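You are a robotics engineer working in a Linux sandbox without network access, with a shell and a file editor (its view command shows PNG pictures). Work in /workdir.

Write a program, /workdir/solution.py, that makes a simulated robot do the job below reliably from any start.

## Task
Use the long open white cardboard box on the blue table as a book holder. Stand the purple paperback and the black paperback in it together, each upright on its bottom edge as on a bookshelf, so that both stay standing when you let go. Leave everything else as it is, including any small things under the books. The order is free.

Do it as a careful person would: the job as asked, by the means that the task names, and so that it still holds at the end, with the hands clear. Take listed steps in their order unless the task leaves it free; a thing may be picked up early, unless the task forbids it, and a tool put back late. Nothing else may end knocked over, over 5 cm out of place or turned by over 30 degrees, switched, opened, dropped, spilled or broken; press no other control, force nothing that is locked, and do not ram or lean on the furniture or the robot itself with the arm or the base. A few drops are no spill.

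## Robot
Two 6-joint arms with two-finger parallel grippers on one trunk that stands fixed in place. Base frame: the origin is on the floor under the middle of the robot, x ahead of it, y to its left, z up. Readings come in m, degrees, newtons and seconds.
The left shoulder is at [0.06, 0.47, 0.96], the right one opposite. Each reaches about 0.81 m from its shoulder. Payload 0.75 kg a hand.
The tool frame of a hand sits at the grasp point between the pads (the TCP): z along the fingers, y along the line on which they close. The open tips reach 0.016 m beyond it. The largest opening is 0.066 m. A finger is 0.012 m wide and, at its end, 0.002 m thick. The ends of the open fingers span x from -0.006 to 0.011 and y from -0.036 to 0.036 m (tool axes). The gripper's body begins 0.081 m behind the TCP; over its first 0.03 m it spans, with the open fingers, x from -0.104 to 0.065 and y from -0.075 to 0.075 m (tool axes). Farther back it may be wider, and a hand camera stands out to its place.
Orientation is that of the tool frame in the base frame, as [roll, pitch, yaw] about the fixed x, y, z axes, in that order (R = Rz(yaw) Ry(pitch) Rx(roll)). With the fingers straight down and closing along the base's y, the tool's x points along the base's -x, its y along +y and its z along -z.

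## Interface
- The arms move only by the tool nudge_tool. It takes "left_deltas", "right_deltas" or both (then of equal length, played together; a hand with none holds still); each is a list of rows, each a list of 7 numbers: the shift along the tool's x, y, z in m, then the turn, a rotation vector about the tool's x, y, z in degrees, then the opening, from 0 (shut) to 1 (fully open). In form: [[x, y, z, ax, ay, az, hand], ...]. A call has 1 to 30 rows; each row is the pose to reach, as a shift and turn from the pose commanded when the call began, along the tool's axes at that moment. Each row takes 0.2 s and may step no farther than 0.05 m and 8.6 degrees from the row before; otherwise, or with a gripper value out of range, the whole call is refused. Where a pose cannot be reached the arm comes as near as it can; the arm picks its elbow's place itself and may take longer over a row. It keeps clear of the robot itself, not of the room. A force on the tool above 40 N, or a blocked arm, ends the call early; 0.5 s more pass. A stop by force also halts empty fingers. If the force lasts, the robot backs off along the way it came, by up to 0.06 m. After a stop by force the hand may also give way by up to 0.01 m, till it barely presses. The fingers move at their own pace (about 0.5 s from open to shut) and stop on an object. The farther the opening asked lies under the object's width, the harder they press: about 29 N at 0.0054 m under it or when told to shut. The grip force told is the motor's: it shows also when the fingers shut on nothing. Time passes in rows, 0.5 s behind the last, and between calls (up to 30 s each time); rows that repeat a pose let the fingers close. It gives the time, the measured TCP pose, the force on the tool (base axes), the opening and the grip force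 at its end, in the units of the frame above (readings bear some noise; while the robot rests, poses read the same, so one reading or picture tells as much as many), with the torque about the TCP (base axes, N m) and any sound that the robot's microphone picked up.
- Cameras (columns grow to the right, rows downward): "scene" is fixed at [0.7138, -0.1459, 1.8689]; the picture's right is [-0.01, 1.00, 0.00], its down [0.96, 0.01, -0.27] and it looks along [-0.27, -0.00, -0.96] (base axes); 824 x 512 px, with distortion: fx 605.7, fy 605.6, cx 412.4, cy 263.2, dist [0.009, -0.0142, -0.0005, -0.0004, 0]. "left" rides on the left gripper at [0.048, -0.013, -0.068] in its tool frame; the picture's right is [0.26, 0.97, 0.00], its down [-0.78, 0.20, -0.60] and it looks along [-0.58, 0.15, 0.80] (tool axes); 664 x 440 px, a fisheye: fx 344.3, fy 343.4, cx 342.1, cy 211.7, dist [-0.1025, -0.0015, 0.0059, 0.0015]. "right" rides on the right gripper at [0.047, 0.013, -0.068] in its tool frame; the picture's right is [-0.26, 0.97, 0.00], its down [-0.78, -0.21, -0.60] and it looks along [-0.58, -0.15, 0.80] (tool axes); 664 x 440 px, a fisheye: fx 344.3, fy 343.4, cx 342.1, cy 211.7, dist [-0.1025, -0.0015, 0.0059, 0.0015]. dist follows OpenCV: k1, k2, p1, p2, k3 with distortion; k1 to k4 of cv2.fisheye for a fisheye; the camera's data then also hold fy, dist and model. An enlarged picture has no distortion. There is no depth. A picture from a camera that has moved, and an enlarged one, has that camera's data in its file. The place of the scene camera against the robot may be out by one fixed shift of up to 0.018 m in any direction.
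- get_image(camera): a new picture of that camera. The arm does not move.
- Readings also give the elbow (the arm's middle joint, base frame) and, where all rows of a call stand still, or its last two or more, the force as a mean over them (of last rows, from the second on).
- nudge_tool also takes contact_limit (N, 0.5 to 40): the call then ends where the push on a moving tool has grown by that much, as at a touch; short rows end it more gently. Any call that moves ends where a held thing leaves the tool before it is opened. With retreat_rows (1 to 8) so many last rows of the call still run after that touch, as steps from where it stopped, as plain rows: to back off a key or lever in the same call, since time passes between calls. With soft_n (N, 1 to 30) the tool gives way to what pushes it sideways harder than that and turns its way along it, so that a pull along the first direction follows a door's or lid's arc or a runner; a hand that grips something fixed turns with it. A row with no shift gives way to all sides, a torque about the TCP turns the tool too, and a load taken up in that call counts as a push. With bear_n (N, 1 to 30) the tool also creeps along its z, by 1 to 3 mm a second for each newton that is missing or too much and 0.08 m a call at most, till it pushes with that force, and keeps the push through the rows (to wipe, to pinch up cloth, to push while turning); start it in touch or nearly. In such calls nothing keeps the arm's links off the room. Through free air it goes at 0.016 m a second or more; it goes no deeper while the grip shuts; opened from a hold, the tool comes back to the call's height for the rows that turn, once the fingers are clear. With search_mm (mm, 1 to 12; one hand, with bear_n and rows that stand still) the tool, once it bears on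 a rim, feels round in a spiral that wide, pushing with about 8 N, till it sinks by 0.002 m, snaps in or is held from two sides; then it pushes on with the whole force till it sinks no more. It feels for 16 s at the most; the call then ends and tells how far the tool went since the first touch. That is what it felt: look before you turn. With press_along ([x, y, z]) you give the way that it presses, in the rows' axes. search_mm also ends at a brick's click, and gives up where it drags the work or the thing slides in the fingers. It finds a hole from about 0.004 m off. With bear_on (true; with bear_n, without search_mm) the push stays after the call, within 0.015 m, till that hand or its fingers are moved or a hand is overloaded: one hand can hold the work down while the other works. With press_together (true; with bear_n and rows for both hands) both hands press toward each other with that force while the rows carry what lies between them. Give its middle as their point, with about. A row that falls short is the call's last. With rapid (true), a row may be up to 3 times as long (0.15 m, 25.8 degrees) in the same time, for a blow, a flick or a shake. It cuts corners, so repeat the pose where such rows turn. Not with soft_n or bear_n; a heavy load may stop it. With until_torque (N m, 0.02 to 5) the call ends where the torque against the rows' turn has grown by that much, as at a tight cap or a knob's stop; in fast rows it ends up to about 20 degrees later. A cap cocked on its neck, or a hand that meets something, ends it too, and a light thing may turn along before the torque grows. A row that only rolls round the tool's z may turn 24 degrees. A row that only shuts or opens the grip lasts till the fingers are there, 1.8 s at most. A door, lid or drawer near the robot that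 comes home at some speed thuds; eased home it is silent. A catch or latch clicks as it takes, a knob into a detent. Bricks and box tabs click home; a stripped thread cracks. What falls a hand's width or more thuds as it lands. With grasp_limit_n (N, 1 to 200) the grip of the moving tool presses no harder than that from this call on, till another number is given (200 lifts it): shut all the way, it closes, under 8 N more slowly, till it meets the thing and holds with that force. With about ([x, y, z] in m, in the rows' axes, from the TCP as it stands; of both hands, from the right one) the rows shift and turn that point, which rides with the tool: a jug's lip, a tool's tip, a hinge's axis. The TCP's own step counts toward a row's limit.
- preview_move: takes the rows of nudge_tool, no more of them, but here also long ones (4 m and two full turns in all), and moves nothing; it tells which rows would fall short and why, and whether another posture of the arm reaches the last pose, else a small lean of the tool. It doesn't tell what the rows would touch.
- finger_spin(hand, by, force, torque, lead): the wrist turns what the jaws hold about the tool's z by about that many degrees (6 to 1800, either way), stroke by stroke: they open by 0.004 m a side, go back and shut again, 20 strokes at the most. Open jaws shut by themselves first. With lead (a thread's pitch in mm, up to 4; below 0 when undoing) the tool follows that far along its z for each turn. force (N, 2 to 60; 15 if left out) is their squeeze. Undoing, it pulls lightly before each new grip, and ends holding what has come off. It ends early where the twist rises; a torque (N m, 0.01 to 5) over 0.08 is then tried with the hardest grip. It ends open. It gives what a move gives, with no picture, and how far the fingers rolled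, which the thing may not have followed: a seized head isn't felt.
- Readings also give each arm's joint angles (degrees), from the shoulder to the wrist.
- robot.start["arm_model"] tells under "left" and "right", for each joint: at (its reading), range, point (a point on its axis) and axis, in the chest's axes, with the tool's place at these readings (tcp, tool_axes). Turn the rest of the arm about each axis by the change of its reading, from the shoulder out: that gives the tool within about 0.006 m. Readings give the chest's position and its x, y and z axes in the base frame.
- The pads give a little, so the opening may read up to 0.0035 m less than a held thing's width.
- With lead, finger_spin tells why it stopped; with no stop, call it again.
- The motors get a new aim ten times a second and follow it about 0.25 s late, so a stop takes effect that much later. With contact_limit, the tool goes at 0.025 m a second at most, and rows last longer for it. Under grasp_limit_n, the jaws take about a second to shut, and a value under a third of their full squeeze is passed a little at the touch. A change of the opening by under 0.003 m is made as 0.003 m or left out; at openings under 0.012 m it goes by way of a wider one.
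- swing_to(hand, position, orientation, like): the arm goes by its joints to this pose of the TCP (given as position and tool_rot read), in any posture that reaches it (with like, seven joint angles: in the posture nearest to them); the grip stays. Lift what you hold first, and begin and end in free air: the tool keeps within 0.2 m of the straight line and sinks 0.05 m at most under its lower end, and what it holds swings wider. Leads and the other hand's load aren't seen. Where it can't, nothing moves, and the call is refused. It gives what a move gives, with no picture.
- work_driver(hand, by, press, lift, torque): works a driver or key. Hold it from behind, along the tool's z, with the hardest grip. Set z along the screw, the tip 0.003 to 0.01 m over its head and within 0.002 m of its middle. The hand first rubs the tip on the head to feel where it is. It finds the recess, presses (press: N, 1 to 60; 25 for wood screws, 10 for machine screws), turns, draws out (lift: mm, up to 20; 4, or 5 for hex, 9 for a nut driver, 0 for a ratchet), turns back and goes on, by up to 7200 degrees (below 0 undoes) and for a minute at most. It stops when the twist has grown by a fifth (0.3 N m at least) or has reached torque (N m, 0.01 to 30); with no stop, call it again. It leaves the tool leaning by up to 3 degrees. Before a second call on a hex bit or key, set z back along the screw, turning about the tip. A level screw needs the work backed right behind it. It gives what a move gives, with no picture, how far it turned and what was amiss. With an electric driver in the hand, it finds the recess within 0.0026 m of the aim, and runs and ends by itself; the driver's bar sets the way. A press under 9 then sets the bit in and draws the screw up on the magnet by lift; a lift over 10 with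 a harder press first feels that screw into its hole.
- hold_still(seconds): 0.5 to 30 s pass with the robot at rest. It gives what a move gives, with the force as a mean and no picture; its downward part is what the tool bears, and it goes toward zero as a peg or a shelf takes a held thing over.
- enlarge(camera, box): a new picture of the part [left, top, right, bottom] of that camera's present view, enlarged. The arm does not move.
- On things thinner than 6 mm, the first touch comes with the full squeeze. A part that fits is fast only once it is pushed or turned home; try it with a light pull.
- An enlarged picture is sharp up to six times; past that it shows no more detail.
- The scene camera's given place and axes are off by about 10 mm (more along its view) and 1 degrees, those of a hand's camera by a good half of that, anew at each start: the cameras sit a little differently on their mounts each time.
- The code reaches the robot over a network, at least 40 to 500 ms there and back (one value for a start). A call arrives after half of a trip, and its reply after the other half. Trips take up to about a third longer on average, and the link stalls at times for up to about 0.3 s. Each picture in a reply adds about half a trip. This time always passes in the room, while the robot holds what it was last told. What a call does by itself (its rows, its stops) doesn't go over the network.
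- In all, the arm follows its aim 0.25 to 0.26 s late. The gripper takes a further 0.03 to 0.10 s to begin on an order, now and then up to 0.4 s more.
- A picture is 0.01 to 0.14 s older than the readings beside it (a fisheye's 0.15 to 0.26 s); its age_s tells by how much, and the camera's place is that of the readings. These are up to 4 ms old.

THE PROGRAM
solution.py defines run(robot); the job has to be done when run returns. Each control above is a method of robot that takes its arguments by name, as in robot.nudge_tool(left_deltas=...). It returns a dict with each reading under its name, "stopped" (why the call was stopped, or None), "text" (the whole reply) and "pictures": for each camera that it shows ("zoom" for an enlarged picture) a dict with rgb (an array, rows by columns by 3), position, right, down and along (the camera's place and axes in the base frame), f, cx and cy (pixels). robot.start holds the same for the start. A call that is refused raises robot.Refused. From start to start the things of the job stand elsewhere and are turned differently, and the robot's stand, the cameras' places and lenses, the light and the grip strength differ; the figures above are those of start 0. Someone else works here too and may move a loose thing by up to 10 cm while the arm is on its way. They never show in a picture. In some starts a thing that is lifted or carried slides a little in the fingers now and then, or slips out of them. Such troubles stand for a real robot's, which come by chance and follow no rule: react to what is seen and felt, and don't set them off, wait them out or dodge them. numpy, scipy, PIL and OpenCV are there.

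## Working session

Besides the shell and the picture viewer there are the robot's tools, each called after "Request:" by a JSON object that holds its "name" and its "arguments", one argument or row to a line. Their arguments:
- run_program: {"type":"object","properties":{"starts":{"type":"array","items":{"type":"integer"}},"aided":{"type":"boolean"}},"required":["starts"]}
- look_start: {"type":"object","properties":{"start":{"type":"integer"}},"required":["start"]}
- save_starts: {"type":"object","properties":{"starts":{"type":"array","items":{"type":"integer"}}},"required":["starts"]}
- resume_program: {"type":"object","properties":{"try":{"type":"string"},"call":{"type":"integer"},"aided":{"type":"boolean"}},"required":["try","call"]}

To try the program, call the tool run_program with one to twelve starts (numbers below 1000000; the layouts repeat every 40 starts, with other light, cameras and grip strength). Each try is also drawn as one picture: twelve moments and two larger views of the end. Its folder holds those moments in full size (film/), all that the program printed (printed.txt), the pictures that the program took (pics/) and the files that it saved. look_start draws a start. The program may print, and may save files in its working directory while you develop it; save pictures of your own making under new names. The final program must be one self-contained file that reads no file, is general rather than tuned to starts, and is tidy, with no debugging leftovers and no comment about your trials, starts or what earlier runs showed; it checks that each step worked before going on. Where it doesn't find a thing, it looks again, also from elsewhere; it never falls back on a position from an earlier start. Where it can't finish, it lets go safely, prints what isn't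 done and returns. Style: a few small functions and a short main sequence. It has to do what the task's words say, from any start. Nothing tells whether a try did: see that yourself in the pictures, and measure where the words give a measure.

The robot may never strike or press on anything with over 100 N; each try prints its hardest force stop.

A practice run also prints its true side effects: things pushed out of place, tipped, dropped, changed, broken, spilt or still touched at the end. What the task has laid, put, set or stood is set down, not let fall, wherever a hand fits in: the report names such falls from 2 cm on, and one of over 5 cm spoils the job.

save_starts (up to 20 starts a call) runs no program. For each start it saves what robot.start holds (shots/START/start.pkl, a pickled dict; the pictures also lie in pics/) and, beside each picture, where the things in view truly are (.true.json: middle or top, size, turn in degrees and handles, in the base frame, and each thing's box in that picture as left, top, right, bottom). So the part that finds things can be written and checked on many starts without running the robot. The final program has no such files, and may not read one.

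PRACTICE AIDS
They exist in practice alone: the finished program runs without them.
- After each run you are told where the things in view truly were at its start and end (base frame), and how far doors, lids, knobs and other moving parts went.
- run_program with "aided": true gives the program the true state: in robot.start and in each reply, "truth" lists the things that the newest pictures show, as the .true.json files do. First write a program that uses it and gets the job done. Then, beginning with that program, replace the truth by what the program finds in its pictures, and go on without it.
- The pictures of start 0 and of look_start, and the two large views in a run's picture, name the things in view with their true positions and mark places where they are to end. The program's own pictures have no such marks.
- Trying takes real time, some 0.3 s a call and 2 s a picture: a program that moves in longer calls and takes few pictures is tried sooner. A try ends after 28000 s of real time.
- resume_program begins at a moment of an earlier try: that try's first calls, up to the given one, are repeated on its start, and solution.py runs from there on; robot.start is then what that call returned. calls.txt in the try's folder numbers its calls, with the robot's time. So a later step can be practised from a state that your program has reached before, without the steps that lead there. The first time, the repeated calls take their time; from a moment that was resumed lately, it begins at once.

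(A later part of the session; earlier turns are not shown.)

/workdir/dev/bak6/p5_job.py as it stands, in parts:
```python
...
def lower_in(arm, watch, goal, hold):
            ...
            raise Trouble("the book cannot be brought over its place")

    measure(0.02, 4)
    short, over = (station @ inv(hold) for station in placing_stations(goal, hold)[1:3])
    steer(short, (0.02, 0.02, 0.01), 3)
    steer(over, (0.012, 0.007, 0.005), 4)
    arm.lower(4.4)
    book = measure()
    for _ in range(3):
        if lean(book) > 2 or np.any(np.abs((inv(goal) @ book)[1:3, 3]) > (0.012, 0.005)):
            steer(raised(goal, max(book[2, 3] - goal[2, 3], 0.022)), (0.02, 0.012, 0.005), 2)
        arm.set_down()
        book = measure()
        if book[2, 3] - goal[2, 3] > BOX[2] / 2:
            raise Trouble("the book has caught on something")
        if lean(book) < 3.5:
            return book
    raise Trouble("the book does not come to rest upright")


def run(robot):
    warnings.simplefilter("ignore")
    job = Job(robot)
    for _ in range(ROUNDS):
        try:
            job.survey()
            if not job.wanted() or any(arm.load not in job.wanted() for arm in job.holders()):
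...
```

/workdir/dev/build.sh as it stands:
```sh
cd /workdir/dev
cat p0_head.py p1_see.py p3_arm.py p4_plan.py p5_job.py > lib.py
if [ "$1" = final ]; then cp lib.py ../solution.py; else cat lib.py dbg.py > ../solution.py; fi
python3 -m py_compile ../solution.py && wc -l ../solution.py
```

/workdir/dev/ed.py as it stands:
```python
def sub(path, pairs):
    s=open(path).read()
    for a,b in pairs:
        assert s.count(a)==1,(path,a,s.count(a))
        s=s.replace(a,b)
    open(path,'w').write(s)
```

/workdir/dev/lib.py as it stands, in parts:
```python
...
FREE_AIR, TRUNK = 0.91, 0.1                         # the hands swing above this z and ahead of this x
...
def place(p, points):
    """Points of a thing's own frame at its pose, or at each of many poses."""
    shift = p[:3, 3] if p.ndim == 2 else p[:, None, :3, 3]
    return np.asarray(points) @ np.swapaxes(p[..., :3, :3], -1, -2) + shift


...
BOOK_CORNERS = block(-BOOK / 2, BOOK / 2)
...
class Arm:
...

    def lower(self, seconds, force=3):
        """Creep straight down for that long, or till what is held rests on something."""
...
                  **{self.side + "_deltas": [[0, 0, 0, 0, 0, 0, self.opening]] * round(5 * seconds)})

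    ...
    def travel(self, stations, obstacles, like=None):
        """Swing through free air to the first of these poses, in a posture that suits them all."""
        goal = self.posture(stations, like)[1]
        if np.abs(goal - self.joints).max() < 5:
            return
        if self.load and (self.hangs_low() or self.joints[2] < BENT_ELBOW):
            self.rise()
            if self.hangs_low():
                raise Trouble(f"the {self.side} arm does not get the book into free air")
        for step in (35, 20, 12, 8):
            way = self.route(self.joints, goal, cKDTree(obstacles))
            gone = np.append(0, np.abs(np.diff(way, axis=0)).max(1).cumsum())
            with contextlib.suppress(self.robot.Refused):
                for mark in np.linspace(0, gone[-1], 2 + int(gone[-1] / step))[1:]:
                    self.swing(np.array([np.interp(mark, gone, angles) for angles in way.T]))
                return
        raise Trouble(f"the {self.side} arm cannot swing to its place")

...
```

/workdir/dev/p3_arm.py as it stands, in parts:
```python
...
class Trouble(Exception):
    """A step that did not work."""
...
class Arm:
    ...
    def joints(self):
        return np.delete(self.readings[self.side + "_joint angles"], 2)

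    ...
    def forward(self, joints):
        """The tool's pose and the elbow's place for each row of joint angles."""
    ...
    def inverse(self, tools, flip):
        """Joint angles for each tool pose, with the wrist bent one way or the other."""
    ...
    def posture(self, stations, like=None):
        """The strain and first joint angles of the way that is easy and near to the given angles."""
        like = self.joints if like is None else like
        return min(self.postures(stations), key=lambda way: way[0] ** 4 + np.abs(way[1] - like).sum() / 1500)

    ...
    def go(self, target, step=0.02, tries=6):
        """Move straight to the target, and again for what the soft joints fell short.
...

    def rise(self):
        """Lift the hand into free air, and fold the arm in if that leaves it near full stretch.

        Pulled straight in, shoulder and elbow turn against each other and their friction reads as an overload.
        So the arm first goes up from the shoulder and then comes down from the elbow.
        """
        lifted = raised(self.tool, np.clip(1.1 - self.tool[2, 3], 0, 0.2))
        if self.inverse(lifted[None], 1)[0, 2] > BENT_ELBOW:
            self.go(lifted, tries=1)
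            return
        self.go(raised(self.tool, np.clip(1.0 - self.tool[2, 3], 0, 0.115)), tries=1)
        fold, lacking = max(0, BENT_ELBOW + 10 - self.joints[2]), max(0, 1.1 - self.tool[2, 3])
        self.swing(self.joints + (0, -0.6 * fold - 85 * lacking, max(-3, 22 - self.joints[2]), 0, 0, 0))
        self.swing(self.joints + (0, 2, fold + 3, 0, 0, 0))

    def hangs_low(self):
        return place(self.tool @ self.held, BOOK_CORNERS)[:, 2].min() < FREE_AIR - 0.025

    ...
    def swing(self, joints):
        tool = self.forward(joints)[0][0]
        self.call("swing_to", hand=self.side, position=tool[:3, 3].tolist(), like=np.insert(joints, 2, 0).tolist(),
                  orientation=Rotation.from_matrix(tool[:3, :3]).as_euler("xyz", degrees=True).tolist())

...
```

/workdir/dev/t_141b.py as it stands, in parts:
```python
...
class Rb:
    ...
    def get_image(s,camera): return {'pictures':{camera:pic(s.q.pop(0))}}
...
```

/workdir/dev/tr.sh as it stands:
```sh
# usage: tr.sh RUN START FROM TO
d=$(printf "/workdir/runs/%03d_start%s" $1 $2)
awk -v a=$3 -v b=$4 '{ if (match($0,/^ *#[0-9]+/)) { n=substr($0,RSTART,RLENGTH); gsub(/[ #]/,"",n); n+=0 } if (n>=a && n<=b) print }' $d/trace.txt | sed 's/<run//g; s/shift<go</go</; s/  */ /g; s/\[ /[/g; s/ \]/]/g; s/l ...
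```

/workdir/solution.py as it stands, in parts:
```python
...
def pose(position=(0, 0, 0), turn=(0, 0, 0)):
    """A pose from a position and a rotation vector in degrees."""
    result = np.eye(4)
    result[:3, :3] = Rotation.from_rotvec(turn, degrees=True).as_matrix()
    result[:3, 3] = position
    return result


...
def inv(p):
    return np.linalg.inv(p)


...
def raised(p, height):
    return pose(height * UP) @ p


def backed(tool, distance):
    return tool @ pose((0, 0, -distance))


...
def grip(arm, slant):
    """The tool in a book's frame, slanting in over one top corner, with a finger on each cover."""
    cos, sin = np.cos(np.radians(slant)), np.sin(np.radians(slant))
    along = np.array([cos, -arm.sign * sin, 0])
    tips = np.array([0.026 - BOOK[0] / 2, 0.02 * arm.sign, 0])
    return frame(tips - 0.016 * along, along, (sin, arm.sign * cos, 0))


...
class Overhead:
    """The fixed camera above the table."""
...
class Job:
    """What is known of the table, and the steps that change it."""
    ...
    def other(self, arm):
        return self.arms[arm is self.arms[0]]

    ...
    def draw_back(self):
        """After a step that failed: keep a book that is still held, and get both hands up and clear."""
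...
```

```bash
cd /workdir/dev; cat ../runs/039_start141/trace.txt | sed 's/ (left hand): the force on the tool passed its limit at/ STOP/; s/(the readings.*//; s/..stops so far.*//; s/<_resumed[^ ]*//; s/  */ /g; s/w0.02.. //; s/left hand out of reach.*/OOR/' | awk '/^CASE/{n=0;print prev} {n++; if(n<=5 || /STOP/) print; prev=$0}' | cut -c1-140
```

```text
 #1 t386 r set_fingers<let_go p[ 0.564 -0.312 0.957] q[ 6 33 67 34 79 -105] F[-4 -1 0] w0.0659 
 #2 t388 r shift<go<let_go p[ 0.566 -0.352 1.009] q[ 1 33 57 33 92 -103] F[-5 1 -7] w0.0659 
 #3 t389 r set_fingers<let_go p[ 0.566 -0.353 1.01 ] q[ 1 33 57 33 92 -103] F[-2 0 -7] w0.0659 
 #4 t391 r shift<go p[ 0.561 -0.355 1.105] q[ 1 35 35 35 107 -93] F[-26 0 -12] w0.0659 
 #5 t392 r swing<travel<travel<park p[ 0.509 -0.443 1.113] q[ -6 20 55 23 105 -69] F[24 -2 11] w0.0659 
 #7 t395 r swing<travel<travel<park p[ 0.304 -0.56 1.115] q[-20 -17 97 0 101 -21] F[11 -3 7] w0.0659 
CASE first over
 #8 t396 l shift<go<_over p[ 0.53 -0.045 1.049] q[49 53 17 -5 66 3] F[-13 15 -7] ['OOR
 #9 t400 l _rows<_over p[ 0.544 -0.065 0.889] q[ 49 53 54 -11 21 11] F[-10 14 -1] stopped in row 15 STOP 40 N 
SETUP
REFUSED after #9 it found no way there; nothing moved [ 62. 7. 0. 85. 0. 43. 180.]
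 #11 t410 l shift<go p[ 0.409 -0.14 0.956] q[ 60 53 35 -1 52 160] F[-11 17 -5] stopped in row 10 STOP 40 N 
 #12 t412 l shift<go p[ 0.407 -0.14 0.953] q[ 60 52 37 0 51 166] F[-12 22 -6] stopped in row 4 STOP 40 N 
 #12 t412 l shift<go p[ 0.407 -0.14 0.953] q[ 60 52 37 0 51 166] F[-12 22 -6] stopped in row 4 STOP 40 N 
CASE 45 38 _pitch
 #13 t414 l shift<go<_pitch p[ 0.404 -0.142 0.925] q[ 58 44 69 60 10 105] F[ 14 -19 -14] 
 #14 t416 l shift<go<_pitch p[ 0.406 -0.138 1.097] q[ 58 36 49 15 34 153] F[ -3 4 -12] 
 #15 t418 l swing<travel<travel p[ 0.364 -0.058 0.982] q[ 52 29 76 41 42 135] F[ 15 -21 -4] 
 #16 t420 l swing<travel<travel p[ 0.339 -0.005 0.993] q[ 46 19 97 71 43 126] F[ 13 -16 -6] 
 #29 t442 l shift<go p[ 0.377 -0.118 1.014] q[ 61 37 54 4 44 175] F[-15 27 -10] ['OOR
CASE 45 38 _over
 #30 t444 l shift<go<_over p[ 0.377 -0.117 1.091] q[ 61 41 33 4 62 176] F[ 8 -14 9] stopped in row 6 STOP 40 N 
 #31 t448 l _rows<_over p[ 0.385 -0.134 0.932] q[ 61 44 58 7 34 172] F[ 2 -6 4] 
 #32 t450 l swing<travel<travel p[ 0.362 -0.082 0.928] q[ 55 35 74 36 36 158] F[ 14 -22 -6] 
 #33 t451 l swing<travel<travel p[ 0.345 -0.033 0.976] q[ 49 23 92 67 38 144] F[ 13 -17 -6] 
 #45 t473 l shift<go p[ 0.408 -0.182 1.001] q[ 61 50 42 4 29 176] F[-18 32 -6] ['OOR
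CASE 60 38 _pitch
 #46 t475 l shift<go<_pitch p[ 0.41 -0.186 0.962] q[ 61 49 57 43 3 136] F[ 22 -16 -20] ["OOR
 #47 t476 l shift<go<_pitch p[ 0.408 -0.185 0.957] q[ 61 49 57 30 4 150] F[-3 3 0] stopped in row 3 STOP 40 N 
 #48 t478 l swing<travel<travel p[ 0.413 -0.134 0.889] q[ 58 47 69 50 9 140] F[-12 12 5] stopped STOP 49 N 
 #49 t480 l swing<travel<travel p[ 0.39 -0.123 0.877] q[ 59 44 73 39 12 148] F[-12 15 4] stopped STOP 40 N 
 #52 t485 l shift<go p[ 0.412 -0.183 0.994] q[ 61 50 42 4 28 176] F[-19 34 -7] ['OOR
CASE 60 38 _over
 #53 t486 l shift<go<_over p[ 0.41 -0.185 1.054] q[ 61 53 26 5 41 175] F[-20 32 -10] ['OOR
 #54 t490 l _rows<_over p[ 0.407 -0.177 0.864] q[ 61 56 56 31 6 148] F[ 4 -4 2] 
 #55 t492 l swing<travel<travel p[ 0.411 -0.084 0.864] q[ 53 43 78 63 17 138] F[ 13 -19 -13] 
 #56 t494 l swing<travel<travel p[0.393 0.004 0.924] q[ 45 25 102 94 28 128] F[ 13 -16 -10] 
 #68 t515 l shift<go p[ 0.43 -0.222 0.955] q[ 62 64 29 4 15 176] F[-18 32 -3] stopped in row 1 STOP 40 N 
 #68 t515 l shift<go p[ 0.43 -0.222 0.955] q[ 62 64 29 4 15 176] F[-18 32 -3] stopped in row 1 STOP 40 N 
CASE 75 30 _pitch
 #69 t517 l shift<go<_pitch p[ 0.432 -0.223 0.949] q[ 62 64 36 19 2 161] F[15 -7 -5] ['OOR
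 #70 t518 l shift<go<_pitch p[ 0.429 -0.224 0.94 ] q[ 62 64 35 12 6 168] F[ 12 -11 -1] stopped in row 4 STOP 40 N 
 #71 t520 l swing<travel<travel p[ 0.464 -0.143 0.912] q[ 54 52 56 41 12 160] F[ 18 -20 -12] 
 #72 t521 l swing<travel<travel p[ 0.471 -0.052 0.945] q[ 47 36 78 70 18 149] F[ 16 -18 -10] 
 #80 t534 l shift<go p[ 0.401 -0.169 1.006] q[ 62 42 62 167 -5 3] F[ 0 -32 -10] stopped in row 9 STOP 40 N 
 #81 t536 l shift<go p[ 0.414 -0.192 1.008] q[ 62 48 51 169 -8 1] F[ 3 -35 -7] stopped in row 4 STOP 40 N 
 #81 t536 l shift<go p[ 0.414 -0.192 1.008] q[ 62 48 51 169 -8 1] F[ 3 -35 -7] stopped in row 4 STOP 40 N 
CASE 75 30 _over
 #82 t538 l shift<go<_over p[ 0.417 -0.181 1.15 ] q[ 62 48 25 173 -32 -4] F[-17 20 -14] ['OOR
 #83 t542 l _rows<_over p[ 0.406 -0.197 0.963] q[ 64 52 56 45 -5 129] F[3 0 0] 
 #84 t544 l swing<travel<travel p[ 0.426 -0.164 0.91 ] q[ 61 51 63 44 -5 134] F[-9 8 5] stopped STOP 47 N 
 #85 t546 l swing<travel<travel p[ 0.416 -0.15 0.877] q[ 62 51 67 68 -5 108] F[-7 6 7] stopped STOP 40 N 
 #86 t549 l shift<go p[ 0.424 -0.206 1.001] q[ 62 54 43 170 -8 4] F[-4 -8 -1] stopped in row 10 STOP 40 N 
 #87 t551 l shift<go p[ 0.424 -0.205 0.999] q[ 62 54 43 170 -9 3] F[ 3 -16 1] stopped in row 2 STOP 40 N 
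 #87 t551 l shift<go p[ 0.424 -0.205 0.999] q[ 62 54 43 170 -9 3] F[ 3 -16 1] stopped in row 2 STOP 40 N 
CASE 75 42 _pitch
 #88 t553 l shift<go<_pitch p[ 0.422 -0.206 1.003] q[ 61 58 51 174 28 -1] F[-10 18 2] 
 #89 t555 l shift<go<_pitch p[ 0.427 -0.213 0.999] q[ 61 58 47 171 18 2] F[ 7 -13 2] stopped in row 5 STOP 40 N 
 #90 t556 l swing<travel<travel p[ 0.436 -0.193 0.947] q[ 60 58 55 170 21 8] F[-12 19 -1] stopped STOP 50 N 
 #91 t558 l swing<travel<travel p[ 0.427 -0.182 0.899] q[ 60 57 60 172 16 6] F[-8 14 0] stopped STOP 54 N 
 #94 t565 l shift<go p[ 0.423 -0.202 0.93 ] q[ 62 57 48 169 -2 6] F[ -8 -14 -2] stopped in row 4 STOP 40 N 
 #94 t565 l shift<go p[ 0.423 -0.202 0.93 ] q[ 62 57 48 169 -2 6] F[ -8 -14 -2] stopped in row 4 STOP 40 N 
CASE 75 42 _over
 #95 t566 l shift<go<_over p[ 0.423 -0.197 0.92 ] q[ 62 57 48 168 -7 2] F[ 3 -13 2] stopped in row 4 STOP 40 N 
 #96 t568 l _rows<_over p[ 0.42 -0.193 0.89 ] q[ 62 58 52 147 -2 24] F[-2 -2 2] ["OOR
REFUSED after #96 it found no way there; nothing moved [ 50. 31. 0. 84. 150. 28. 41.]
 #97 t571 l swing<travel<travel p[ 0.431 -0.162 0.851] q[ 59 57 60 136 5 38] F[-3 16 10] stopped STOP 40 N 
 #98 t573 l swing<travel<travel p[ 0.417 -0.148 0.848] q[ 59 54 66 142 3 34] F[-2 16 9] stopped STOP 40 N 
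```

```bash
cd /workdir/dev; cat > e_rise3.py <<'E'
s=open('p3_arm.py').read()
a=s.index('    def rise(self):');b=s.index('    def hangs_low(self')
s=s[:a]+'''    def rise(self):
        """Lift the hand into free air and, if the arm is then near full stretch under a load, fold it in.

        Pulled straight in, shoulder and elbow turn against each other and their friction reads as an overload.
        So the stretched arm first goes up from the shoulder and then comes down from the elbow.
        """
        self.go(raised(self.tool, np.clip(1.09 - self.tool[2, 3], 0, 0.2)), tries=1)
        if self.load and self.joints[2] < BENT_ELBOW:
            start, shoulder = self.tool, self.joints[1] - 0.5 * (65 - self.joints[2]) - 100 * (1.11 - self.tool[2, 3])
            for angles in ((shoulder, 15), (shoulder + 4, 62)):
                tool = self.forward([self.joints[0], *angles, 0, 0, 0])[0]
                tool[0, :3, 3] += self.LINKS[2] * (start[:3, 2] - tool[0, :3, 2])
                tool[0, :3, :3] = start[:3, :3]
                self.swing(self.inverse(tool, np.sign(self.joints[4]))[0])

'''+s[b:]
open('p3_arm.py','w').write(s)
E
python3 e_rise3.py; cat > res_gen.py <<'E'

def _resumed(robot):
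    job=Job(robot);L=min(job.arms,key=lambda a:a.width);R=job.other(L)
    L.opening=0.0;L.load='purple'
    s=np.degrees(np.arccos(-L.tool[2,2]));L.slant=min(SLANTS,key=lambda a:abs(a-s));L.held=inv(grip(L,L.slant))
    print('slant',s,L.slant,L.tool[:3,3],L.joints)
    job.overhead=Overhead(robot)
    try: raise Trouble('x')
    except Trouble: job.draw_back()
    robot.get_image(camera='scene');print('end');print('end')
_run=_resumed
E
sh build.sh; cat res_gen.py >> ../solution.py
cat > rs.sh <<'E'
for d in "$@"; do grep -v "fit <gen" ../runs/${d}_start*/trace.txt | sed 's/ (\w* hand): the force on the tool passed its limit at/ STOP/; s/(the readings.*//; s/..stops so far.*//; s/<_resumed[^ ]*//; s/  */ /g; s/\w* hand out of reach.*/OOR/' | grep -v "w0.06\|^end\|^TROUBLE\|^#1 " | cut -c1-150; done
E
for x in "20 97 168 176" "19 72 171 177" "20 83 94 103" ; do sh tr.sh $x 110 | grep -v "fit \|zoom\|None"| grep "#.* t\|^#.*scene"; echo; done
```

```text
1350 ../solution.py
 #168 t287 r swing<travel<travel<stand p[0.594 -0.281 1.065] q[-1 43 58 84 92 -18] F[-23 -1 -4] w0.0214 
 #169 t288 r swing<travel<travel<stand p[0.609 -0.273 1.09] q[0 44 48 79 90 -48] F[-30 -1 -7] w0.0214 
 #170 t290 r swing<travel<travel<stand p[0.619 -0.276 1.122] q[0 43 39 74 88 -80] F[-17 -2 -6] w0.0214 
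 #171 t292 r go<stand<advance p[0.621 -0.234 1.093] q[5 44 45 74 82 -86] F[21 1 2] w0.0214 
#173 scene 
 #174 t297 r go<steer<lower_in p[0.615 -0.251 1.103] q[3 40 52 79 82 -86] F[35 2 0] w0.0214 
 #175 t298 r go<steer<lower_in p[0.609 -0.252 1.118] q[2 38 52 79 82 -86] F[30 0 0] w0.0214 

#172 scene 
 #173 t275 l go<steer<lower_in p[0.602 0.028 1.043] q[26 54 31 63 60 -76] F[-30 15 -6] w0.0214 
 #174 t276 l go<steer<lower_in p[0.607 0.025 1.014] q[26 57 30 63 60 -76] F[-31 15 -4] w0.0214 
 #175 t277 l go<steer<lower_in p[0.61 0.027 1.015] q[26 58 28 63 60 -76] F[-10 3 0] w0.0214 
#177 scene 

#95 scene 
 #96 t133 r go<steer<lower_in p[0.581 0.025 1.014] q[37 47 44 44 39 -45] F[-27 -20 -7] w0.0216 
 #97 t134 r go<steer<lower_in p[0.576 0.031 1.014] q[37 47 44 44 39 -45] F[0 0 0] w0.0216 
 #98 t135 r go<steer<lower_in p[0.573 0.03 1.006] q[37 47 46 45 39 -46] F[16 11 2] w0.0216 
#100 scene 
 #101 t139 r go<steer<lower_in p[0.576 0.026 0.996] q[37 47 48 44 37 -47] F[31 22 -3] w0.0216 
 #102 t140 r go<steer<lower_in p[0.578 0.022 1.019] q[37 45 48 43 36 -47] F[31 20 -2] w0.0216 
 #103 t141 r go<steer<lower_in p[0.576 0.023 1.022] q[37 45 48 43 37 -46] F[-8 -5 -11] w0.0216 
```

Request:
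{"name": "resume_program", "arguments": {
  "try": "033_start141",
  "call": 264,
  "aided": true
}}

```text
start 141: the program ran to its end; ended at 402 s after 15 calls; force stops 2, the hardest at 50 N; side effects: paperback is still touched; picture: runs/040_start141/film.png
truly, at the start (base frame, m): paperback middle [0.601, -0.288, 0.799], turned 88.0 degrees; tissue box middle [0.539, -0.067, 0.756], turned -47.0 degrees; paperback middle [0.6, 0.207, 0.799], turned 88.0 degrees; soap box middle [0.6, 0.2, 0.771], turned 180.0 degrees; power bank middle [0.6, 0.2, 0.746], turned -180.0 degrees; wallet middle [0.6, 0.2, 0.729], turned 180.0 degrees
truly, at the end (base frame, m): paperback middle [0.492, 0.01, 0.923], turned 42.0 degrees; tissue box middle [0.545, -0.073, 0.756], turned -49.0 degrees; paperback middle [0.548, -0.123, 0.812], turned 40.0 degrees; soap box middle [0.6, 0.2, 0.771], turned -180.0 degrees; power bank middle [0.6, 0.2, 0.746], turned -180.0 degrees; wallet middle [0.6, 0.2, 0.729], turned -180.0 degrees; soap box middle [0.6, -0.3, 0.771], turned 180.0 degrees; back left wheel middle [0.778, 0.149, 0.754], turned to -0.0 degrees (shut 0.0, open 360.0); back left castor middle [0.798, 0.139, 0.754], turned to 2.2 degrees (shut 0.0, open 360.0); soap box middle [0.6, -0.3, 0.737], turned 180.0 degrees
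truly, parts that move: back left wheel turns from 0 (shut) to 360 (open) degrees: -0 at the start, -0 to -0 on the way, -0 at the end; back left castor turns from 0 (shut) to 360 (open) degrees: 2.2 at the start, 2.2 to 2.2 on the way, 2.2 at the end
TROUBLE #1 x 
end end
```

```bash
cd /workdir/dev; sh rs.sh 040
```

```text
slant 44.07078841714816 45 [ 0.529 -0.045 1.005] [48.9 46.9 38. -5.2 51.4 4.6]
#2 scene pap[ 0.558 -0.061 0.924] y44 t2 f0.833 tis[ 0.539 -0.067 0.756] y-47 t0 f0.720 pap[ 0.544 -0.118 0.812] y42 t0 f0.723
 #3 t385 l set_fingers<draw_back<_d p[ 0.529 -0.046 1.005] q[49 47 38 -5 51 5] F[-25 29 -11] w0.0215 
 #8 t394 l shift<go<rise<draw_back p[ 0.53 -0.045 1.05 ] q[49 53 17 -4 66 3] F[-15 16 -6] w0.0215 ['OOR
 #9 t395 l swing<rise<draw_back<_d p[ 0.514 -0.027 1.001] q[49 53 22 -4 73 2] F[ 6 -5 -9] w0.0215 stopped STOP 50 N 
 #13 t400 l shift<go<rise<travel p[ 0.515 -0.028 1.027] q[49 53 18 -4 74 2] F[-8 10 -9] w0.0215 ['OOR
 #14 t401 l swing<rise<travel<travel p[0.489 0.003 0.993] q[49 53 21 -4 85 2] F[ 11 -12 -8] w0.0218 stopped STOP 49 N 
#15 scene pap[0.492 0.011 0.922] y42 t30 f0.816 tis[ 0.545 -0.073 0.756] y-49 t0 f0.720 pap[ 0.548 -0.123 0.812] y40 t0 f0.723
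```

```bash
cd /workdir/dev; cat > e_rise4.py <<'E'
s=open('p3_arm.py').read()
a=s.index('    def rise(self):');b=s.index('    def hangs_low(self')
s=s[:a]+'''    def easiest(self, tools):
        """The first of these poses that hardly strains the arm, or else the one that strains it least."""
        return min(tools, key=lambda tool: max(0.4, self.posture([tool])[0]))

    def rise(self):
        """Lift the hand into free air, drawing it back along the fingers rather than stretching the arm.

        A loaded arm can hardly be pulled in from near full stretch, as its friction then reads as an overload;
        turning the hand in the book's own plane bends the elbow first.
        """
        self.go(raised(self.tool, np.clip(1.0 - self.tool[2, 3], 0, 0.115)), tries=1)
        if self.load and self.joints[2] < BENT_ELBOW:
            turned = (self.tool @ pose(turn=(0, angle, 0)) for angle in sorted(range(-25, 26, 5), key=abs))
            self.go(self.easiest(turned), tries=1)
        drawn = (backed(self.tool, distance) for distance in np.linspace(0, 0.15, 7))
        self.go(self.easiest(raised(tool, max(0, 1.1 - tool[2, 3])) for tool in drawn), tries=2)

'''+s[b:]
open('p3_arm.py','w').write(s)
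E
python3 e_rise4.py; sh build.sh; cat res_gen.py >> ../solution.py
```

```text
1352 ../solution.py
```

Request:
{"name": "resume_program", "arguments": {
  "try": "033_start141",
  "call": 264
}}

```text
start 141: the program ran to its end; ended at 417 s after 24 calls; force stops 3, the hardest at 40 N; side effects: paperback is still touched; picture: runs/041_start141/film.png
truly, at the start (base frame, m): paperback middle [0.601, -0.288, 0.799], turned 88.0 degrees; tissue box middle [0.539, -0.067, 0.756], turned -47.0 degrees; paperback middle [0.6, 0.207, 0.799], turned 88.0 degrees; soap box middle [0.6, 0.2, 0.771], turned 180.0 degrees; power bank middle [0.6, 0.2, 0.746], turned -180.0 degrees; wallet middle [0.6, 0.2, 0.729], turned 180.0 degrees
truly, at the end (base frame, m): paperback middle [0.573, 0.065, 0.987], turned -29.0 degrees; tissue box middle [0.539, -0.067, 0.756], turned -47.0 degrees; paperback middle [0.544, -0.118, 0.812], turned 42.0 degrees; soap box middle [0.6, 0.2, 0.771], turned -180.0 degrees; power bank middle [0.6, 0.2, 0.746], turned -180.0 degrees; wallet middle [0.6, 0.2, 0.729], turned -180.0 degrees; back left wheel middle [0.778, 0.149, 0.754], turned to -0.0 degrees (shut 0.0, open 360.0); back left castor middle [0.798, 0.139, 0.754], turned to 2.2 degrees (shut 0.0, open 360.0)
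truly, parts that move: back left wheel turns from 0 (shut) to 360 (open) degrees: -0 at the start, -0 to -0 on the way, -0 at the end; back left castor turns from 0 (shut) to 360 (open) degrees: 2.2 at the start, 2.2 to 2.2 on the way, 2.2 at the end
TROUBLE #1 x 
end end
```

Request:
{"name": "resume_program", "arguments": {
  "try": "019_start72",
  "call": 177
}}

```text
start 72: the program ran to its end; ended at 318 s after 27 calls; force stops 2, the hardest at 40 N; side effects: paperback is still touched; picture: runs/042_start72/film.png
truly, at the start (base frame, m): paperback middle [0.601, -0.288, 0.799], turned 88.0 degrees; tissue box middle [0.592, -0.034, 0.756], turned -83.0 degrees; paperback middle [0.6, 0.207, 0.799], turned 88.0 degrees; power bank middle [0.6, 0.2, 0.746], turned -180.0 degrees; wallet middle [0.6, 0.2, 0.729], turned 180.0 degrees
truly, at the end (base frame, m): paperback middle [0.572, -0.043, 0.812], turned 8.0 degrees; tissue box middle [0.592, -0.034, 0.756], turned -83.0 degrees; paperback middle [0.553, 0.041, 0.995], turned -5.0 degrees; soap box middle [0.6, 0.2, 0.771], turned 180.0 degrees; power bank middle [0.6, 0.2, 0.746], turned 180.0 degrees; wallet middle [0.6, 0.2, 0.729], turned 180.0 degrees; back left wheel middle [0.778, 0.149, 0.754], turned to -0.0 degrees (shut 0.0, open 360.0); back left castor middle [0.798, 0.139, 0.754], turned to 2.2 degrees (shut 0.0, open 360.0)
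truly, parts that move: back left wheel turns from 0 (shut) to 360 (open) degrees: -0 at the start, -0 to -0 on the way, -0 at the end; back left castor turns from 0 (shut) to 360 (open) degrees: 2.2 at the start, 2.2 to 2.2 on the way, 2.2 at the end; back right wheel turns from 0 (shut) to 360 (open) degrees: 0 at the start, 0 to 0 on the way, 0 at the end; back right castor turns from 0 (shut) to 360 (open) degrees: -2.2 at the start, -2.2 to -2.2 on the way, -2.2 at the end; lid inner castor turns from 0 (shut) to 360 (open) degrees: 1.9 at the start, 1.9 to 1.9 on the way, 1.9 at the end; lid inner wheel turns from 0 (shut) to 360 (open) degrees: 0 at the start, 0 to 0 on the way, 0 at the end; lid outer wheel turns from 0 (shut) to 360 (open) degrees: -0 at the start, -0 to -0 on the way, -0 at the end
TROUBLE #1 x 
end end
```

Request:
{"name": "resume_program", "arguments": {
  "try": "020_start83",
  "call": 100
}}

```text
start 83: the program ran to its end; ended at 164 s after 22 calls; force stops 0; side effects: paperback is still touched; picture: runs/043_start83/film.png
truly, at the start (base frame, m): paperback middle [0.551, -0.188, 0.799], turned 88.0 degrees; tissue box middle [0.562, 0.077, 0.756], turned -115.0 degrees; paperback middle [0.55, 0.307, 0.799], turned 88.0 degrees; power bank middle [0.55, 0.3, 0.746], turned -180.0 degrees; wallet middle [0.55, 0.3, 0.729], turned 180.0 degrees; back left wheel middle [0.728, 0.249, 0.754], turned to -0.0 degrees (shut 0.0, open 360.0); back left castor middle [0.748, 0.239, 0.754], turned to 2.2 degrees (shut 0.0, open 360.0)
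truly, at the end (base frame, m): paperback middle [0.551, -0.188, 0.799], turned 88.0 degrees; tissue box middle [0.562, 0.077, 0.756], turned -115.0 degrees; paperback middle [0.542, -0.035, 0.998], turned 113.0 degrees; soap box middle [0.55, -0.2, 0.737], turned 180.0 degrees; soap box middle [0.55, 0.3, 0.771], turned -180.0 degrees
truly, parts that move: back left wheel turns from 0 (shut) to 360 (open) degrees: -0 at the start, -0 to -0 on the way, -0 at the end; back left castor turns from 0 (shut) to 360 (open) degrees: 2.2 at the start, 2.2 to 2.2 on the way, 2.2 at the end; back right wheel turns from 0 (shut) to 360 (open) degrees: 0 at the start, 0 to 0 on the way, 0 at the end; back right castor turns from 0 (shut) to 360 (open) degrees: -2.2 at the start, -2.2 to -2.2 on the way, -2.2 at the end; lid inner wheel turns from 0 (shut) to 360 (open) degrees: 0 at the start, 0 to 0 on the way, 0 at the end; lid inner castor turns from 0 (shut) to 360 (open) degrees: 1.9 at the start, 1.9 to 1.9 on the way, 1.9 at the end
TROUBLE #1 x 
end end
```

Request:
{"name": "resume_program", "arguments": {
  "try": "019_start57",
  "call": 89
}}

```text
start 57: the program ran to its end; ended at 150 s after 24 calls; force stops 0; side effects: paperback is still touched; picture: runs/044_start57/film.png
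truly, at the start (base frame, m): paperback middle [0.551, -0.239, 0.802], turned -93.0 degrees; tissue box middle [0.598, -0.079, 0.756], turned -94.0 degrees; paperback middle [0.55, 0.257, 0.799], turned 88.0 degrees; power bank middle [0.55, 0.25, 0.746], turned -180.0 degrees; wallet middle [0.55, 0.25, 0.729], turned 180.0 degrees
truly, at the end (base frame, m): paperback middle [0.551, -0.239, 0.802], turned -93.0 degrees; tissue box middle [0.598, -0.079, 0.756], turned -94.0 degrees; paperback middle [0.535, -0.028, 0.986], turned 93.0 degrees; soap box middle [0.55, -0.25, 0.771], turned -180.0 degrees; soap box middle [0.55, -0.25, 0.737], turned -180.0 degrees; soap box middle [0.55, 0.25, 0.771], turned -180.0 degrees; power bank middle [0.55, 0.25, 0.746], turned -180.0 degrees; wallet middle [0.55, 0.25, 0.729], turned -180.0 degrees; back left wheel middle [0.728, 0.199, 0.754], turned to -0.0 degrees (shut 0.0, open 360.0); back left castor middle [0.748, 0.189, 0.754], turned to 2.2 degrees (shut 0.0, open 360.0)
truly, parts that move: lid inner wheel turns from 0 (shut) to 360 (open) degrees: 0 at the start, 0 to 0 on the way, 0 at the end; back right wheel turns from 0 (shut) to 360 (open) degrees: 0 at the start, 0 to 0 on the way, 0 at the end; back right castor turns from 0 (shut) to 360 (open) degrees: -2.2 at the start, -2.2 to -2.2 on the way, -2.2 at the end; back left wheel turns from 0 (shut) to 360 (open) degrees: -0 at the start, -0 to -0 on the way, -0 at the end; back left castor turns from 0 (shut) to 360 (open) degrees: 2.2 at the start, 2.2 to 2.2 on the way, 2.2 at the end
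TROUBLE #1 x 
end end
```

```bash
cd /workdir/dev; sh rs.sh 041 042 043 044
```

```text
slant 44.07078841714816 45 [ 0.529 -0.045 1.005] [48.9 46.9 38. -5.2 51.4 4.6]
#2 scene 
 #3 t385 l set_fingers<draw_back<_d p[ 0.529 -0.046 1.005] q[49 47 38 -5 51 5] F[-25 29 -11] w0.0215 
 #10 t396 l shift<go<rise<draw_back p[ 0.53 -0.046 1.005] q[49 47 37 -5 52 4] F[-12 14 -4] w0.0215 
 #11 t397 l shift<go<rise<draw_back p[ 0.531 -0.046 0.966] q[49 46 47 -6 42 6] F[-21 24 -7] w0.0215 stopped in row 3 STOP 40 N 
 #12 t398 l shift<go<rise<draw_back p[ 0.522 -0.037 0.949] q[49 45 51 -6 42 6] F[-18 22 -6] w0.0215 stopped in row 3 STOP 40 N 
 #13 t399 l shift<go<rise<draw_back p[ 0.514 -0.027 0.944] q[49 43 55 -7 42 6] F[-19 21 -5] w0.0215 stopped in row 4 STOP 40 N 
 #16 t404 l shift<go<rise<travel p[ 0.514 -0.027 0.987] q[49 43 46 -6 52 5] F[-15 16 -11] w0.0215 
 #17 t405 l shift<go<rise<travel p[ 0.516 -0.029 0.972] q[49 39 61 -8 33 8] F[ 23 -25 -2] w0.0215 
 #18 t408 l shift<go<rise<travel p[0.475 0.012 1.097] q[50 23 63 -8 47 6] F[ 0 1 -13] w0.0215 
 #19 t408 l shift<go<rise<travel p[0.473 0.009 1.106] q[50 23 62 -7 47 6] F[ -4 5 -13] w0.0215 
 #20 t410 l swing<travel<travel<check_hold p[0.494 0.015 1.033] q[ 47 23 80 -8 23 -27] F[ 10 -13 1] w0.0215 
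 #21 t412 l swing<travel<travel<check_hold p[0.511 0.022 1.032] q[ 44 23 93 -10 -11 -53] F[ 13 -16 -4] w0.0215 
 #22 t413 l swing<travel<travel<check_hold p[0.476 0.077 0.998] q[ 42 20 114 -4 -41 -87] F[ 15 -14 -10] w0.0215 
#23 scene 
#24 scene 
slant 69.08902217931988 75 [0.61 0.027 1.016] [ 26.1 57.9 28.7 63.4 60.2 -75.9]
#2 scene 
 #3 t280 l set_fingers<draw_back<_d p[0.61 0.028 1.015] q[ 26 58 29 63 60 -76] F[-3 1 0] w0.0214 
 #9 t290 l shift<go<rise<draw_back p[0.611 0.028 1.012] q[ 26 58 29 64 60 -76] F[-5 3 0] w0.0214 
 #10 t293 l shift<go<rise<draw_back p[0.612 0.027 1.019] q[ 25 59 42 101 60 -108] F[ 4 -2 3] w0.0214 
 #11 t294 l shift<go<rise<draw_back p[0.612 0.047 0.976] q[ 23 59 48 101 62 -110] F[-19 9 -2] w0.0214 stopped in row 3 STOP 40 N 
 #12 t296 l shift<go<rise<draw_back p[0.609 0.06 0.956] q[ 22 59 52 101 64 -111] F[-20 9 0] w0.0214 stopped in row 4 STOP 40 N 
 #15 t300 l shift<go<rise<travel p[0.609 0.059 0.971] q[ 22 57 52 99 63 -106] F[ 0 0 -12] w0.0214 
 #16 t301 l shift<go<rise<travel p[0.609 0.059 0.971] q[ 22 57 52 99 63 -106] F[ 3 0 -11] w0.0214 
 #17 t303 l shift<go<rise<travel p[0.599 0.158 1.107] q[ 12 38 62 93 71 -96] F[23 -7 -5] w0.0214 
 #18 t304 l shift<go<rise<travel p[0.597 0.159 1.104] q[ 12 38 62 92 71 -95] F[15 -5 -5] w0.0214 
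 #19 t306 l swing<travel<travel<check_hold p[0.588 0.143 1.075] q[ 14 38 68 95 70 -63] F[13 -2 0] w0.0214 
 #20 t307 l swing<travel<travel<check_hold p[0.576 0.127 1.051] q[ 16 38 73 98 68 -30] F[24 -6 -8] w0.0214 
 #21 t309 l swing<travel<travel<check_hold p[0.56 0.115 1.044] q[ 19 36 79 102 65 2] F[23 -6 -8] w0.0214 
 #22 t310 l swing<travel<travel<check_hold p[0.542 0.104 1.034] q[ 21 33 85 106 63 35] F[20 -7 -9] w0.0214 
 #23 t312 l swing<travel<travel<check_hold p[0.525 0.095 1.024] q[ 23 31 91 110 61 69] F[ 20 -6 -10] w0.0214 
 #24 t313 l swing<travel<travel<check_hold p[0.506 0.089 1.011] q[ 25 30 97 114 59 102] F[ 18 -8 -10] w0.0216 
 #25 t314 l swing<travel<travel<check_hold p[0.486 0.085 0.997] q[ 27 27 102 118 57 134] F[ 17 -7 -11] w0.0214 
#26 scene 
#27 scene 
slant 60.773701611687535 60 [0.573 0.03 1.004] [ 37.2 47.4 45.9 44.6 38.7 -45.9]
#2 scene 
 #3 t137 r set_fingers<draw_back<_d p[0.573 0.03 1.004] q[ 37 47 46 45 39 -46] F[15 11 1] w0.0216 
 #10 t147 r shift<go<rise<draw_back p[0.574 0.029 1.003] q[ 37 47 46 45 38 -46] F[ 6 4 -2] w0.0216 
 #11 t149 r shift<go<rise<draw_back p[0.574 0.032 0.985] q[ 37 46 61 88 28 -89] F[ 24 18 -10] w0.0216 
 #12 t151 r shift<go<rise<draw_back p[ 0.555 -0.013 1.103] q[ 34 30 66 72 32 -71] F[23 17 -3] w0.0216 
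 #13 t152 r shift<go<rise<draw_back p[ 0.554 -0.014 1.101] q[ 34 30 66 71 32 -69] F[16 11 -5] w0.0216 
 #17 t157 r swing<travel<travel<check_hold p[ 0.59 -0.067 1.021] q[ 34 30 76 43 16 -65] F[23 12 -6] w0.0216 
 #18 t158 r swing<travel<travel<check_hold p[ 0.602 -0.106 1.006] q[ 34 28 86 21 -2 -67] F[22 9 -7] w0.0216 
 #19 t160 r swing<travel<travel<check_hold p[ 0.574 -0.109 0.997] q[ 34 26 98 -9 -23 -64] F[18 14 -7] w0.0216 
 #20 t161 r swing<travel<travel<check_hold p[ 0.483 -0.083 0.998] q[ 34 22 111 -37 -46 -62] F[ 15 11 -10] w0.0216 
#21 scene 
#22 scene 
slant 69.56028826153893 75 [ 0.616 -0.221 1.117] [ 6.8 40.9 41.6 67.6 80.4 -76.6]
#2 scene 
 #3 t122 r set_fingers<draw_back<_d p[ 0.616 -0.221 1.117] q[ 7 41 42 68 80 -77] F[-25 -2 -10] w0.0216 
 #10 t132 r shift<go<rise<draw_back p[ 0.616 -0.221 1.118] q[ 7 41 41 68 81 -77] F[-11 0 -5] w0.0216 
 #11 t134 r shift<go<rise<draw_back p[ 0.621 -0.219 1.105] q[ 6 42 59 96 78 -99] F[24 4 -2] w0.0216 
 #12 t134 r shift<go<rise<draw_back p[ 0.62 -0.244 1.096] q[ 3 41 61 96 81 -100] F[31 2 -4] w0.0216 
 #13 t135 r shift<go<rise<draw_back p[ 0.617 -0.244 1.104] q[ 3 40 61 96 81 -100] F[28 2 -5] w0.0216 
 #16 t140 r swing<travel<travel<check_hold p[ 0.609 -0.215 1.078] q[ 6 40 67 98 78 -67] F[14 1 -3] w0.0216 
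 #17 t141 r swing<travel<travel<check_hold p[ 0.597 -0.186 1.057] q[ 10 39 73 102 74 -34] F[26 4 -7] w0.0216 
 #18 t142 r swing<travel<travel<check_hold p[ 0.58 -0.16 1.049] q[ 13 37 79 105 71 0] F[24 4 -8] w0.0216 
 #19 t144 r swing<travel<travel<check_hold p[ 0.56 -0.136 1.04 ] q[ 17 34 85 108 68 33] F[23 6 -9] w0.0216 
 #20 t145 r swing<travel<travel<check_hold p[ 0.537 -0.116 1.027] q[ 20 32 91 111 64 67] F[ 21 6 -11] w0.0216 
 #21 t146 r swing<travel<travel<check_hold p[ 0.513 -0.098 1.013] q[ 24 30 96 115 61 101] F[ 20 7 -10] w0.0216 
 #22 t147 r swing<travel<travel<check_hold p[ 0.485 -0.085 0.997] q[ 27 28 102 118 58 135] F[ 17 8 -11] w0.0216 
#23 scene 
#24 scene 
```

```bash
cd /workdir/dev; cat > e_rise5.py <<'E'
from ed import sub
s=open('p3_arm.py').read()
a=s.index('        self.go(raised(self.tool, np.clip(1.0 - self.tool[2, 3], 0, 0.115))');b=s.index('    def lower(self')
s=s[:a]+'''        for _ in range(3):
            if self.tool[2, 3] < 0.99:
                self.go(raised(self.tool, min(1.0 - self.tool[2, 3], 0.115)), tries=1)
            if self.load and self.joints[2] < BENT_ELBOW:
                turned = (self.tool @ pose(turn=(0, angle, 0)) for angle in sorted(range(-25, 26, 5), key=abs))
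                self.go(self.easiest(turned), tries=1)
            drawn = (backed(self.tool, distance) for distance in np.linspace(0, 0.15, 7))
            self.go(self.easiest(raised(tool, max(0, 1.11 - tool[2, 3])) for tool in drawn), tries=1)
            if self.tool[2, 3] > 1.07:
                return
        raise Trouble(f"the {self.side} hand does not get up into free air")

    def free_to_swing(self):
        """Whether a held book hangs in free air, on an arm that is not near full stretch."""
        lowest = place(self.tool @ self.held, BOOK_CORNERS)[:, 2].min()
        return lowest > FREE_AIR - 0.025 and self.joints[2] > BENT_ELBOW

'''+s[b:]
open('p3_arm.py','w').write(s)
sub('p3_arm.py',[('''        if self.load and (self.hangs_low() or self.joints[2] < BENT_ELBOW):
            self.rise()
            if self.hangs_low():
                raise Trouble(f"the {self.side} arm does not get the book into free air")
''','''        if self.load and not self.free_to_swing():
            self.rise()
''')])
E
python3 e_rise5.py; sh build.sh; awk 'length>120' lib.py; diff <(cat bak8/p0_head.py bak8/p1_see.py bak8/p3_arm.py bak8/p4_plan.py bak8/p5_job.py) lib.py; cat res_gen.py >> ../solution.py
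```

```text
1357 ../solution.py
29a30
> BENT_ELBOW = 52                                     # with less bend, the joints' friction may read as an overload
32c33
< SLANTS = (30, 45, 60, 75)                           # angles between the fingers and a book's spine
---
> SLANTS = (30, 45, 52, 60, 75)                       # angles between the fingers and a book's spine
34c35
< ROUNDS, STEPS_PER_BOOK = 18, 7
---
> ROUNDS, STEPS_PER_BOOK, MOST_STOPS = 18, 7, 10
467c468
<         self.opening, self.mounting, self.camera = 1.0, np.eye(4), None
---
>         self.opening, self.mounting, self.camera, self.stops = 1.0, np.eye(4), None, 0
558a560
>             self.stops += 1
591c593,620
<     def lower(self, seconds):
---
>     def easiest(self, tools):
>         """The first of these poses that hardly strains the arm, or else the one that strains it least."""
>         return min(tools, key=lambda tool: max(0.4, self.posture([tool])[0]))
> 
>     def rise(self):
>         """Lift the hand into free air, drawing it back along the fingers rather than stretching the arm.
> 
>         A loaded arm can hardly be pulled in from near full stretch, as its friction then reads as an overload;
>         turning the hand in the book's own plane bends the elbow first.
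>         """
>         for _ in range(3):
>             if self.tool[2, 3] < 0.99:
>                 self.go(raised(self.tool, min(1.0 - self.tool[2, 3], 0.115)), tries=1)
>             if self.load and self.joints[2] < BENT_ELBOW:
>                 turned = (self.tool @ pose(turn=(0, angle, 0)) for angle in sorted(range(-25, 26, 5), key=abs))
>                 self.go(self.easiest(turned), tries=1)
>             drawn = (backed(self.tool, distance) for distance in np.linspace(0, 0.15, 7))
>             self.go(self.easiest(raised(tool, max(0, 1.11 - tool[2, 3])) for tool in drawn), tries=1)
>             if self.tool[2, 3] > 1.07:
>                 return
>         raise Trouble(f"the {self.side} hand does not get up into free air")
> 
>     def free_to_swing(self):
>         """Whether a held book hangs in free air, on an arm that is not near full stretch."""
>         lowest = place(self.tool @ self.held, BOOK_CORNERS)[:, 2].min()
>         return lowest > FREE_AIR - 0.025 and self.joints[2] > BENT_ELBOW
> 
>     def lower(self, seconds, force=3):
593c622
<         self.call("nudge_tool", bear_n=3, press_along=(-UP @ self.tool[:3, :3]).tolist(),
---
>         self.call("nudge_tool", bear_n=force, press_along=(-UP @ self.tool[:3, :3]).tolist(),
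596c625
<     def set_down(self):
---
>     def set_down(self, force=3):
598c627,628
<         for _ in range(4):
---
>         height = np.inf
>         while TABLE < self.tool[2, 3] < height - 0.006:
600,602c630
<             self.lower(3)
<             if height - self.tool[2, 3] < 0.006:
<                 return
---
>             self.lower(3, force)
622a651,657
>     def put_away(self):
>         """Set the held book down right below, let go and lift the hand."""
>         with self.regardless():
>             self.set_down()
>         self.let_go()
>         self.rise()
> 
632a668,669
>         if self.load and not self.free_to_swing():
>             self.rise()
667c704
<         low, high = np.minimum(line, self.LOW + (10, 10, 35, 10, 10, 10)), np.maximum(line, self.HIGH - 10)
---
>         low, high = np.minimum(line, self.LOW + (10, 10, 45, 10, 10, 10)), np.maximum(line, self.HIGH - 10)
787c824
<         cost = 3 * blocked(stations, solids) + abs(slant - 55) / 300
---
>         cost = 3 * blocked(stations, solids) + abs(slant - 57) / 300
797c834
<                 yield Move(strain ** 4 + cost + abs(slant - 55) / 300, joints, arm, slant, slot)
---
>                 yield Move(strain ** 4 + cost + abs(slant - 57) / 300, joints, arm, slant, slot)
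941c978
<         if beside.share < (0.5 if above.share > 0.25 else 0.62):
---
>         if beside.share < (0.62 if 0 < above.share < 0.25 else 0.5):
1153c1190
<                 arm.go(raised(arm.tool, np.clip(1.08 - arm.tool[2, 3], 0, 0.2)), tries=1)
---
>                 arm.rise()
1189,1191c1226
<         arm.set_down()
<         arm.let_go()
<         arm.go(raised(arm.tool, 0.17), tries=1)
---
>         arm.put_away()
1194c1229,1232
<         """Let go of what is still held, take the hands away and say how the job stands."""
---
>         """Let go of what is still held, where it is if need be, take the hands away and say how the job stands."""
>         for arm in self.holders():
>             with arm.regardless():
>                 self.lay_down(arm)
1198c1236
<                     self.lay_down(arm)
---
>                     arm.put_away()
1230c1268
<     for most_tilt in (4.5, 6, 12):
---
>     for force, most_gap, most_tilt in ((3, 0.014, 4.5), (4, 0.02, 6), (5, 0.03, 12)):
1232,1233c1270,1271
<             steer(raised(goal, max(book[2, 3] - goal[2, 3], 0.022)), (0.02, 0.012, 0.005), 2)
<         arm.set_down()
---
>             steer(raised(goal, max(book[2, 3] - goal[2, 3] + 0.005, 0.022)), (0.02, 0.012, 0.005), 2)
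>         arm.set_down(force)
1235,1237c1273
<         if book[2, 3] - goal[2, 3] > BOX[2] / 2:
<             raise Trouble("the book has caught on something")
<         if lean(book) < 3.5 and tilt(book) < most_tilt:
---
>         if book[2, 3] - goal[2, 3] < most_gap and lean(book) < 3.5 and tilt(book) < most_tilt:
1239c1275
<     raise Trouble("the book does not come to rest upright")
---
>     raise Trouble("the book does not come to rest upright on the box's floor")
1253a1290,1291
>             if sum(arm.stops for arm in job.arms) > MOST_STOPS:
>                 break
```

Request:
{"name": "resume_program", "arguments": {
  "try": "033_start141",
  "call": 264
}}

```text
start 141: the program ran to its end; ended at 413 s after 20 calls; force stops 2, the hardest at 40 N; side effects: paperback is still touched; picture: runs/045_start141/film.png
truly, at the start (base frame, m): paperback middle [0.601, -0.288, 0.799], turned 88.0 degrees; tissue box middle [0.539, -0.067, 0.756], turned -47.0 degrees; paperback middle [0.6, 0.207, 0.799], turned 88.0 degrees; soap box middle [0.6, 0.2, 0.771], turned 180.0 degrees; power bank middle [0.6, 0.2, 0.746], turned -180.0 degrees; wallet middle [0.6, 0.2, 0.729], turned 180.0 degrees
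truly, at the end (base frame, m): paperback middle [0.575, 0.067, 0.986], turned -30.0 degrees; tissue box middle [0.539, -0.067, 0.756], turned -47.0 degrees; paperback middle [0.544, -0.118, 0.812], turned 42.0 degrees; soap box middle [0.6, 0.2, 0.771], turned -180.0 degrees; power bank middle [0.6, 0.2, 0.746], turned -180.0 degrees; wallet middle [0.6, 0.2, 0.729], turned -180.0 degrees; back left wheel middle [0.778, 0.149, 0.754], turned to -0.0 degrees (shut 0.0, open 360.0); back left castor middle [0.798, 0.139, 0.754], turned to 2.2 degrees (shut 0.0, open 360.0)
truly, parts that move: back left wheel turns from 0 (shut) to 360 (open) degrees: -0 at the start, -0 to -0 on the way, -0 at the end; back left castor turns from 0 (shut) to 360 (open) degrees: 2.2 at the start, 2.2 to 2.2 on the way, 2.2 at the end
TROUBLE #1 x 
end end
```

Request:
{"name": "resume_program", "arguments": {
  "try": "019_start72",
  "call": 177
}}

```text
start 72: the program ran to its end; ended at 323 s after 31 calls; force stops 4, the hardest at 40 N; side effects: paperback is still touched; picture: runs/046_start72/film.png
truly, at the start (base frame, m): paperback middle [0.601, -0.288, 0.799], turned 88.0 degrees; tissue box middle [0.592, -0.034, 0.756], turned -83.0 degrees; paperback middle [0.6, 0.207, 0.799], turned 88.0 degrees; power bank middle [0.6, 0.2, 0.746], turned -180.0 degrees; wallet middle [0.6, 0.2, 0.729], turned 180.0 degrees
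truly, at the end (base frame, m): paperback middle [0.572, -0.043, 0.812], turned 8.0 degrees; tissue box middle [0.592, -0.034, 0.756], turned -83.0 degrees; paperback middle [0.554, 0.041, 0.996], turned -2.0 degrees; soap box middle [0.6, 0.2, 0.771], turned 180.0 degrees; power bank middle [0.6, 0.2, 0.746], turned 180.0 degrees; wallet middle [0.6, 0.2, 0.729], turned 180.0 degrees; back left wheel middle [0.778, 0.149, 0.754], turned to -0.0 degrees (shut 0.0, open 360.0); back left castor middle [0.798, 0.139, 0.754], turned to 2.2 degrees (shut 0.0, open 360.0)
truly, parts that move: back left wheel turns from 0 (shut) to 360 (open) degrees: -0 at the start, -0 to -0 on the way, -0 at the end; back left castor turns from 0 (shut) to 360 (open) degrees: 2.2 at the start, 2.2 to 2.2 on the way, 2.2 at the end
TROUBLE #1 x 
end end
```

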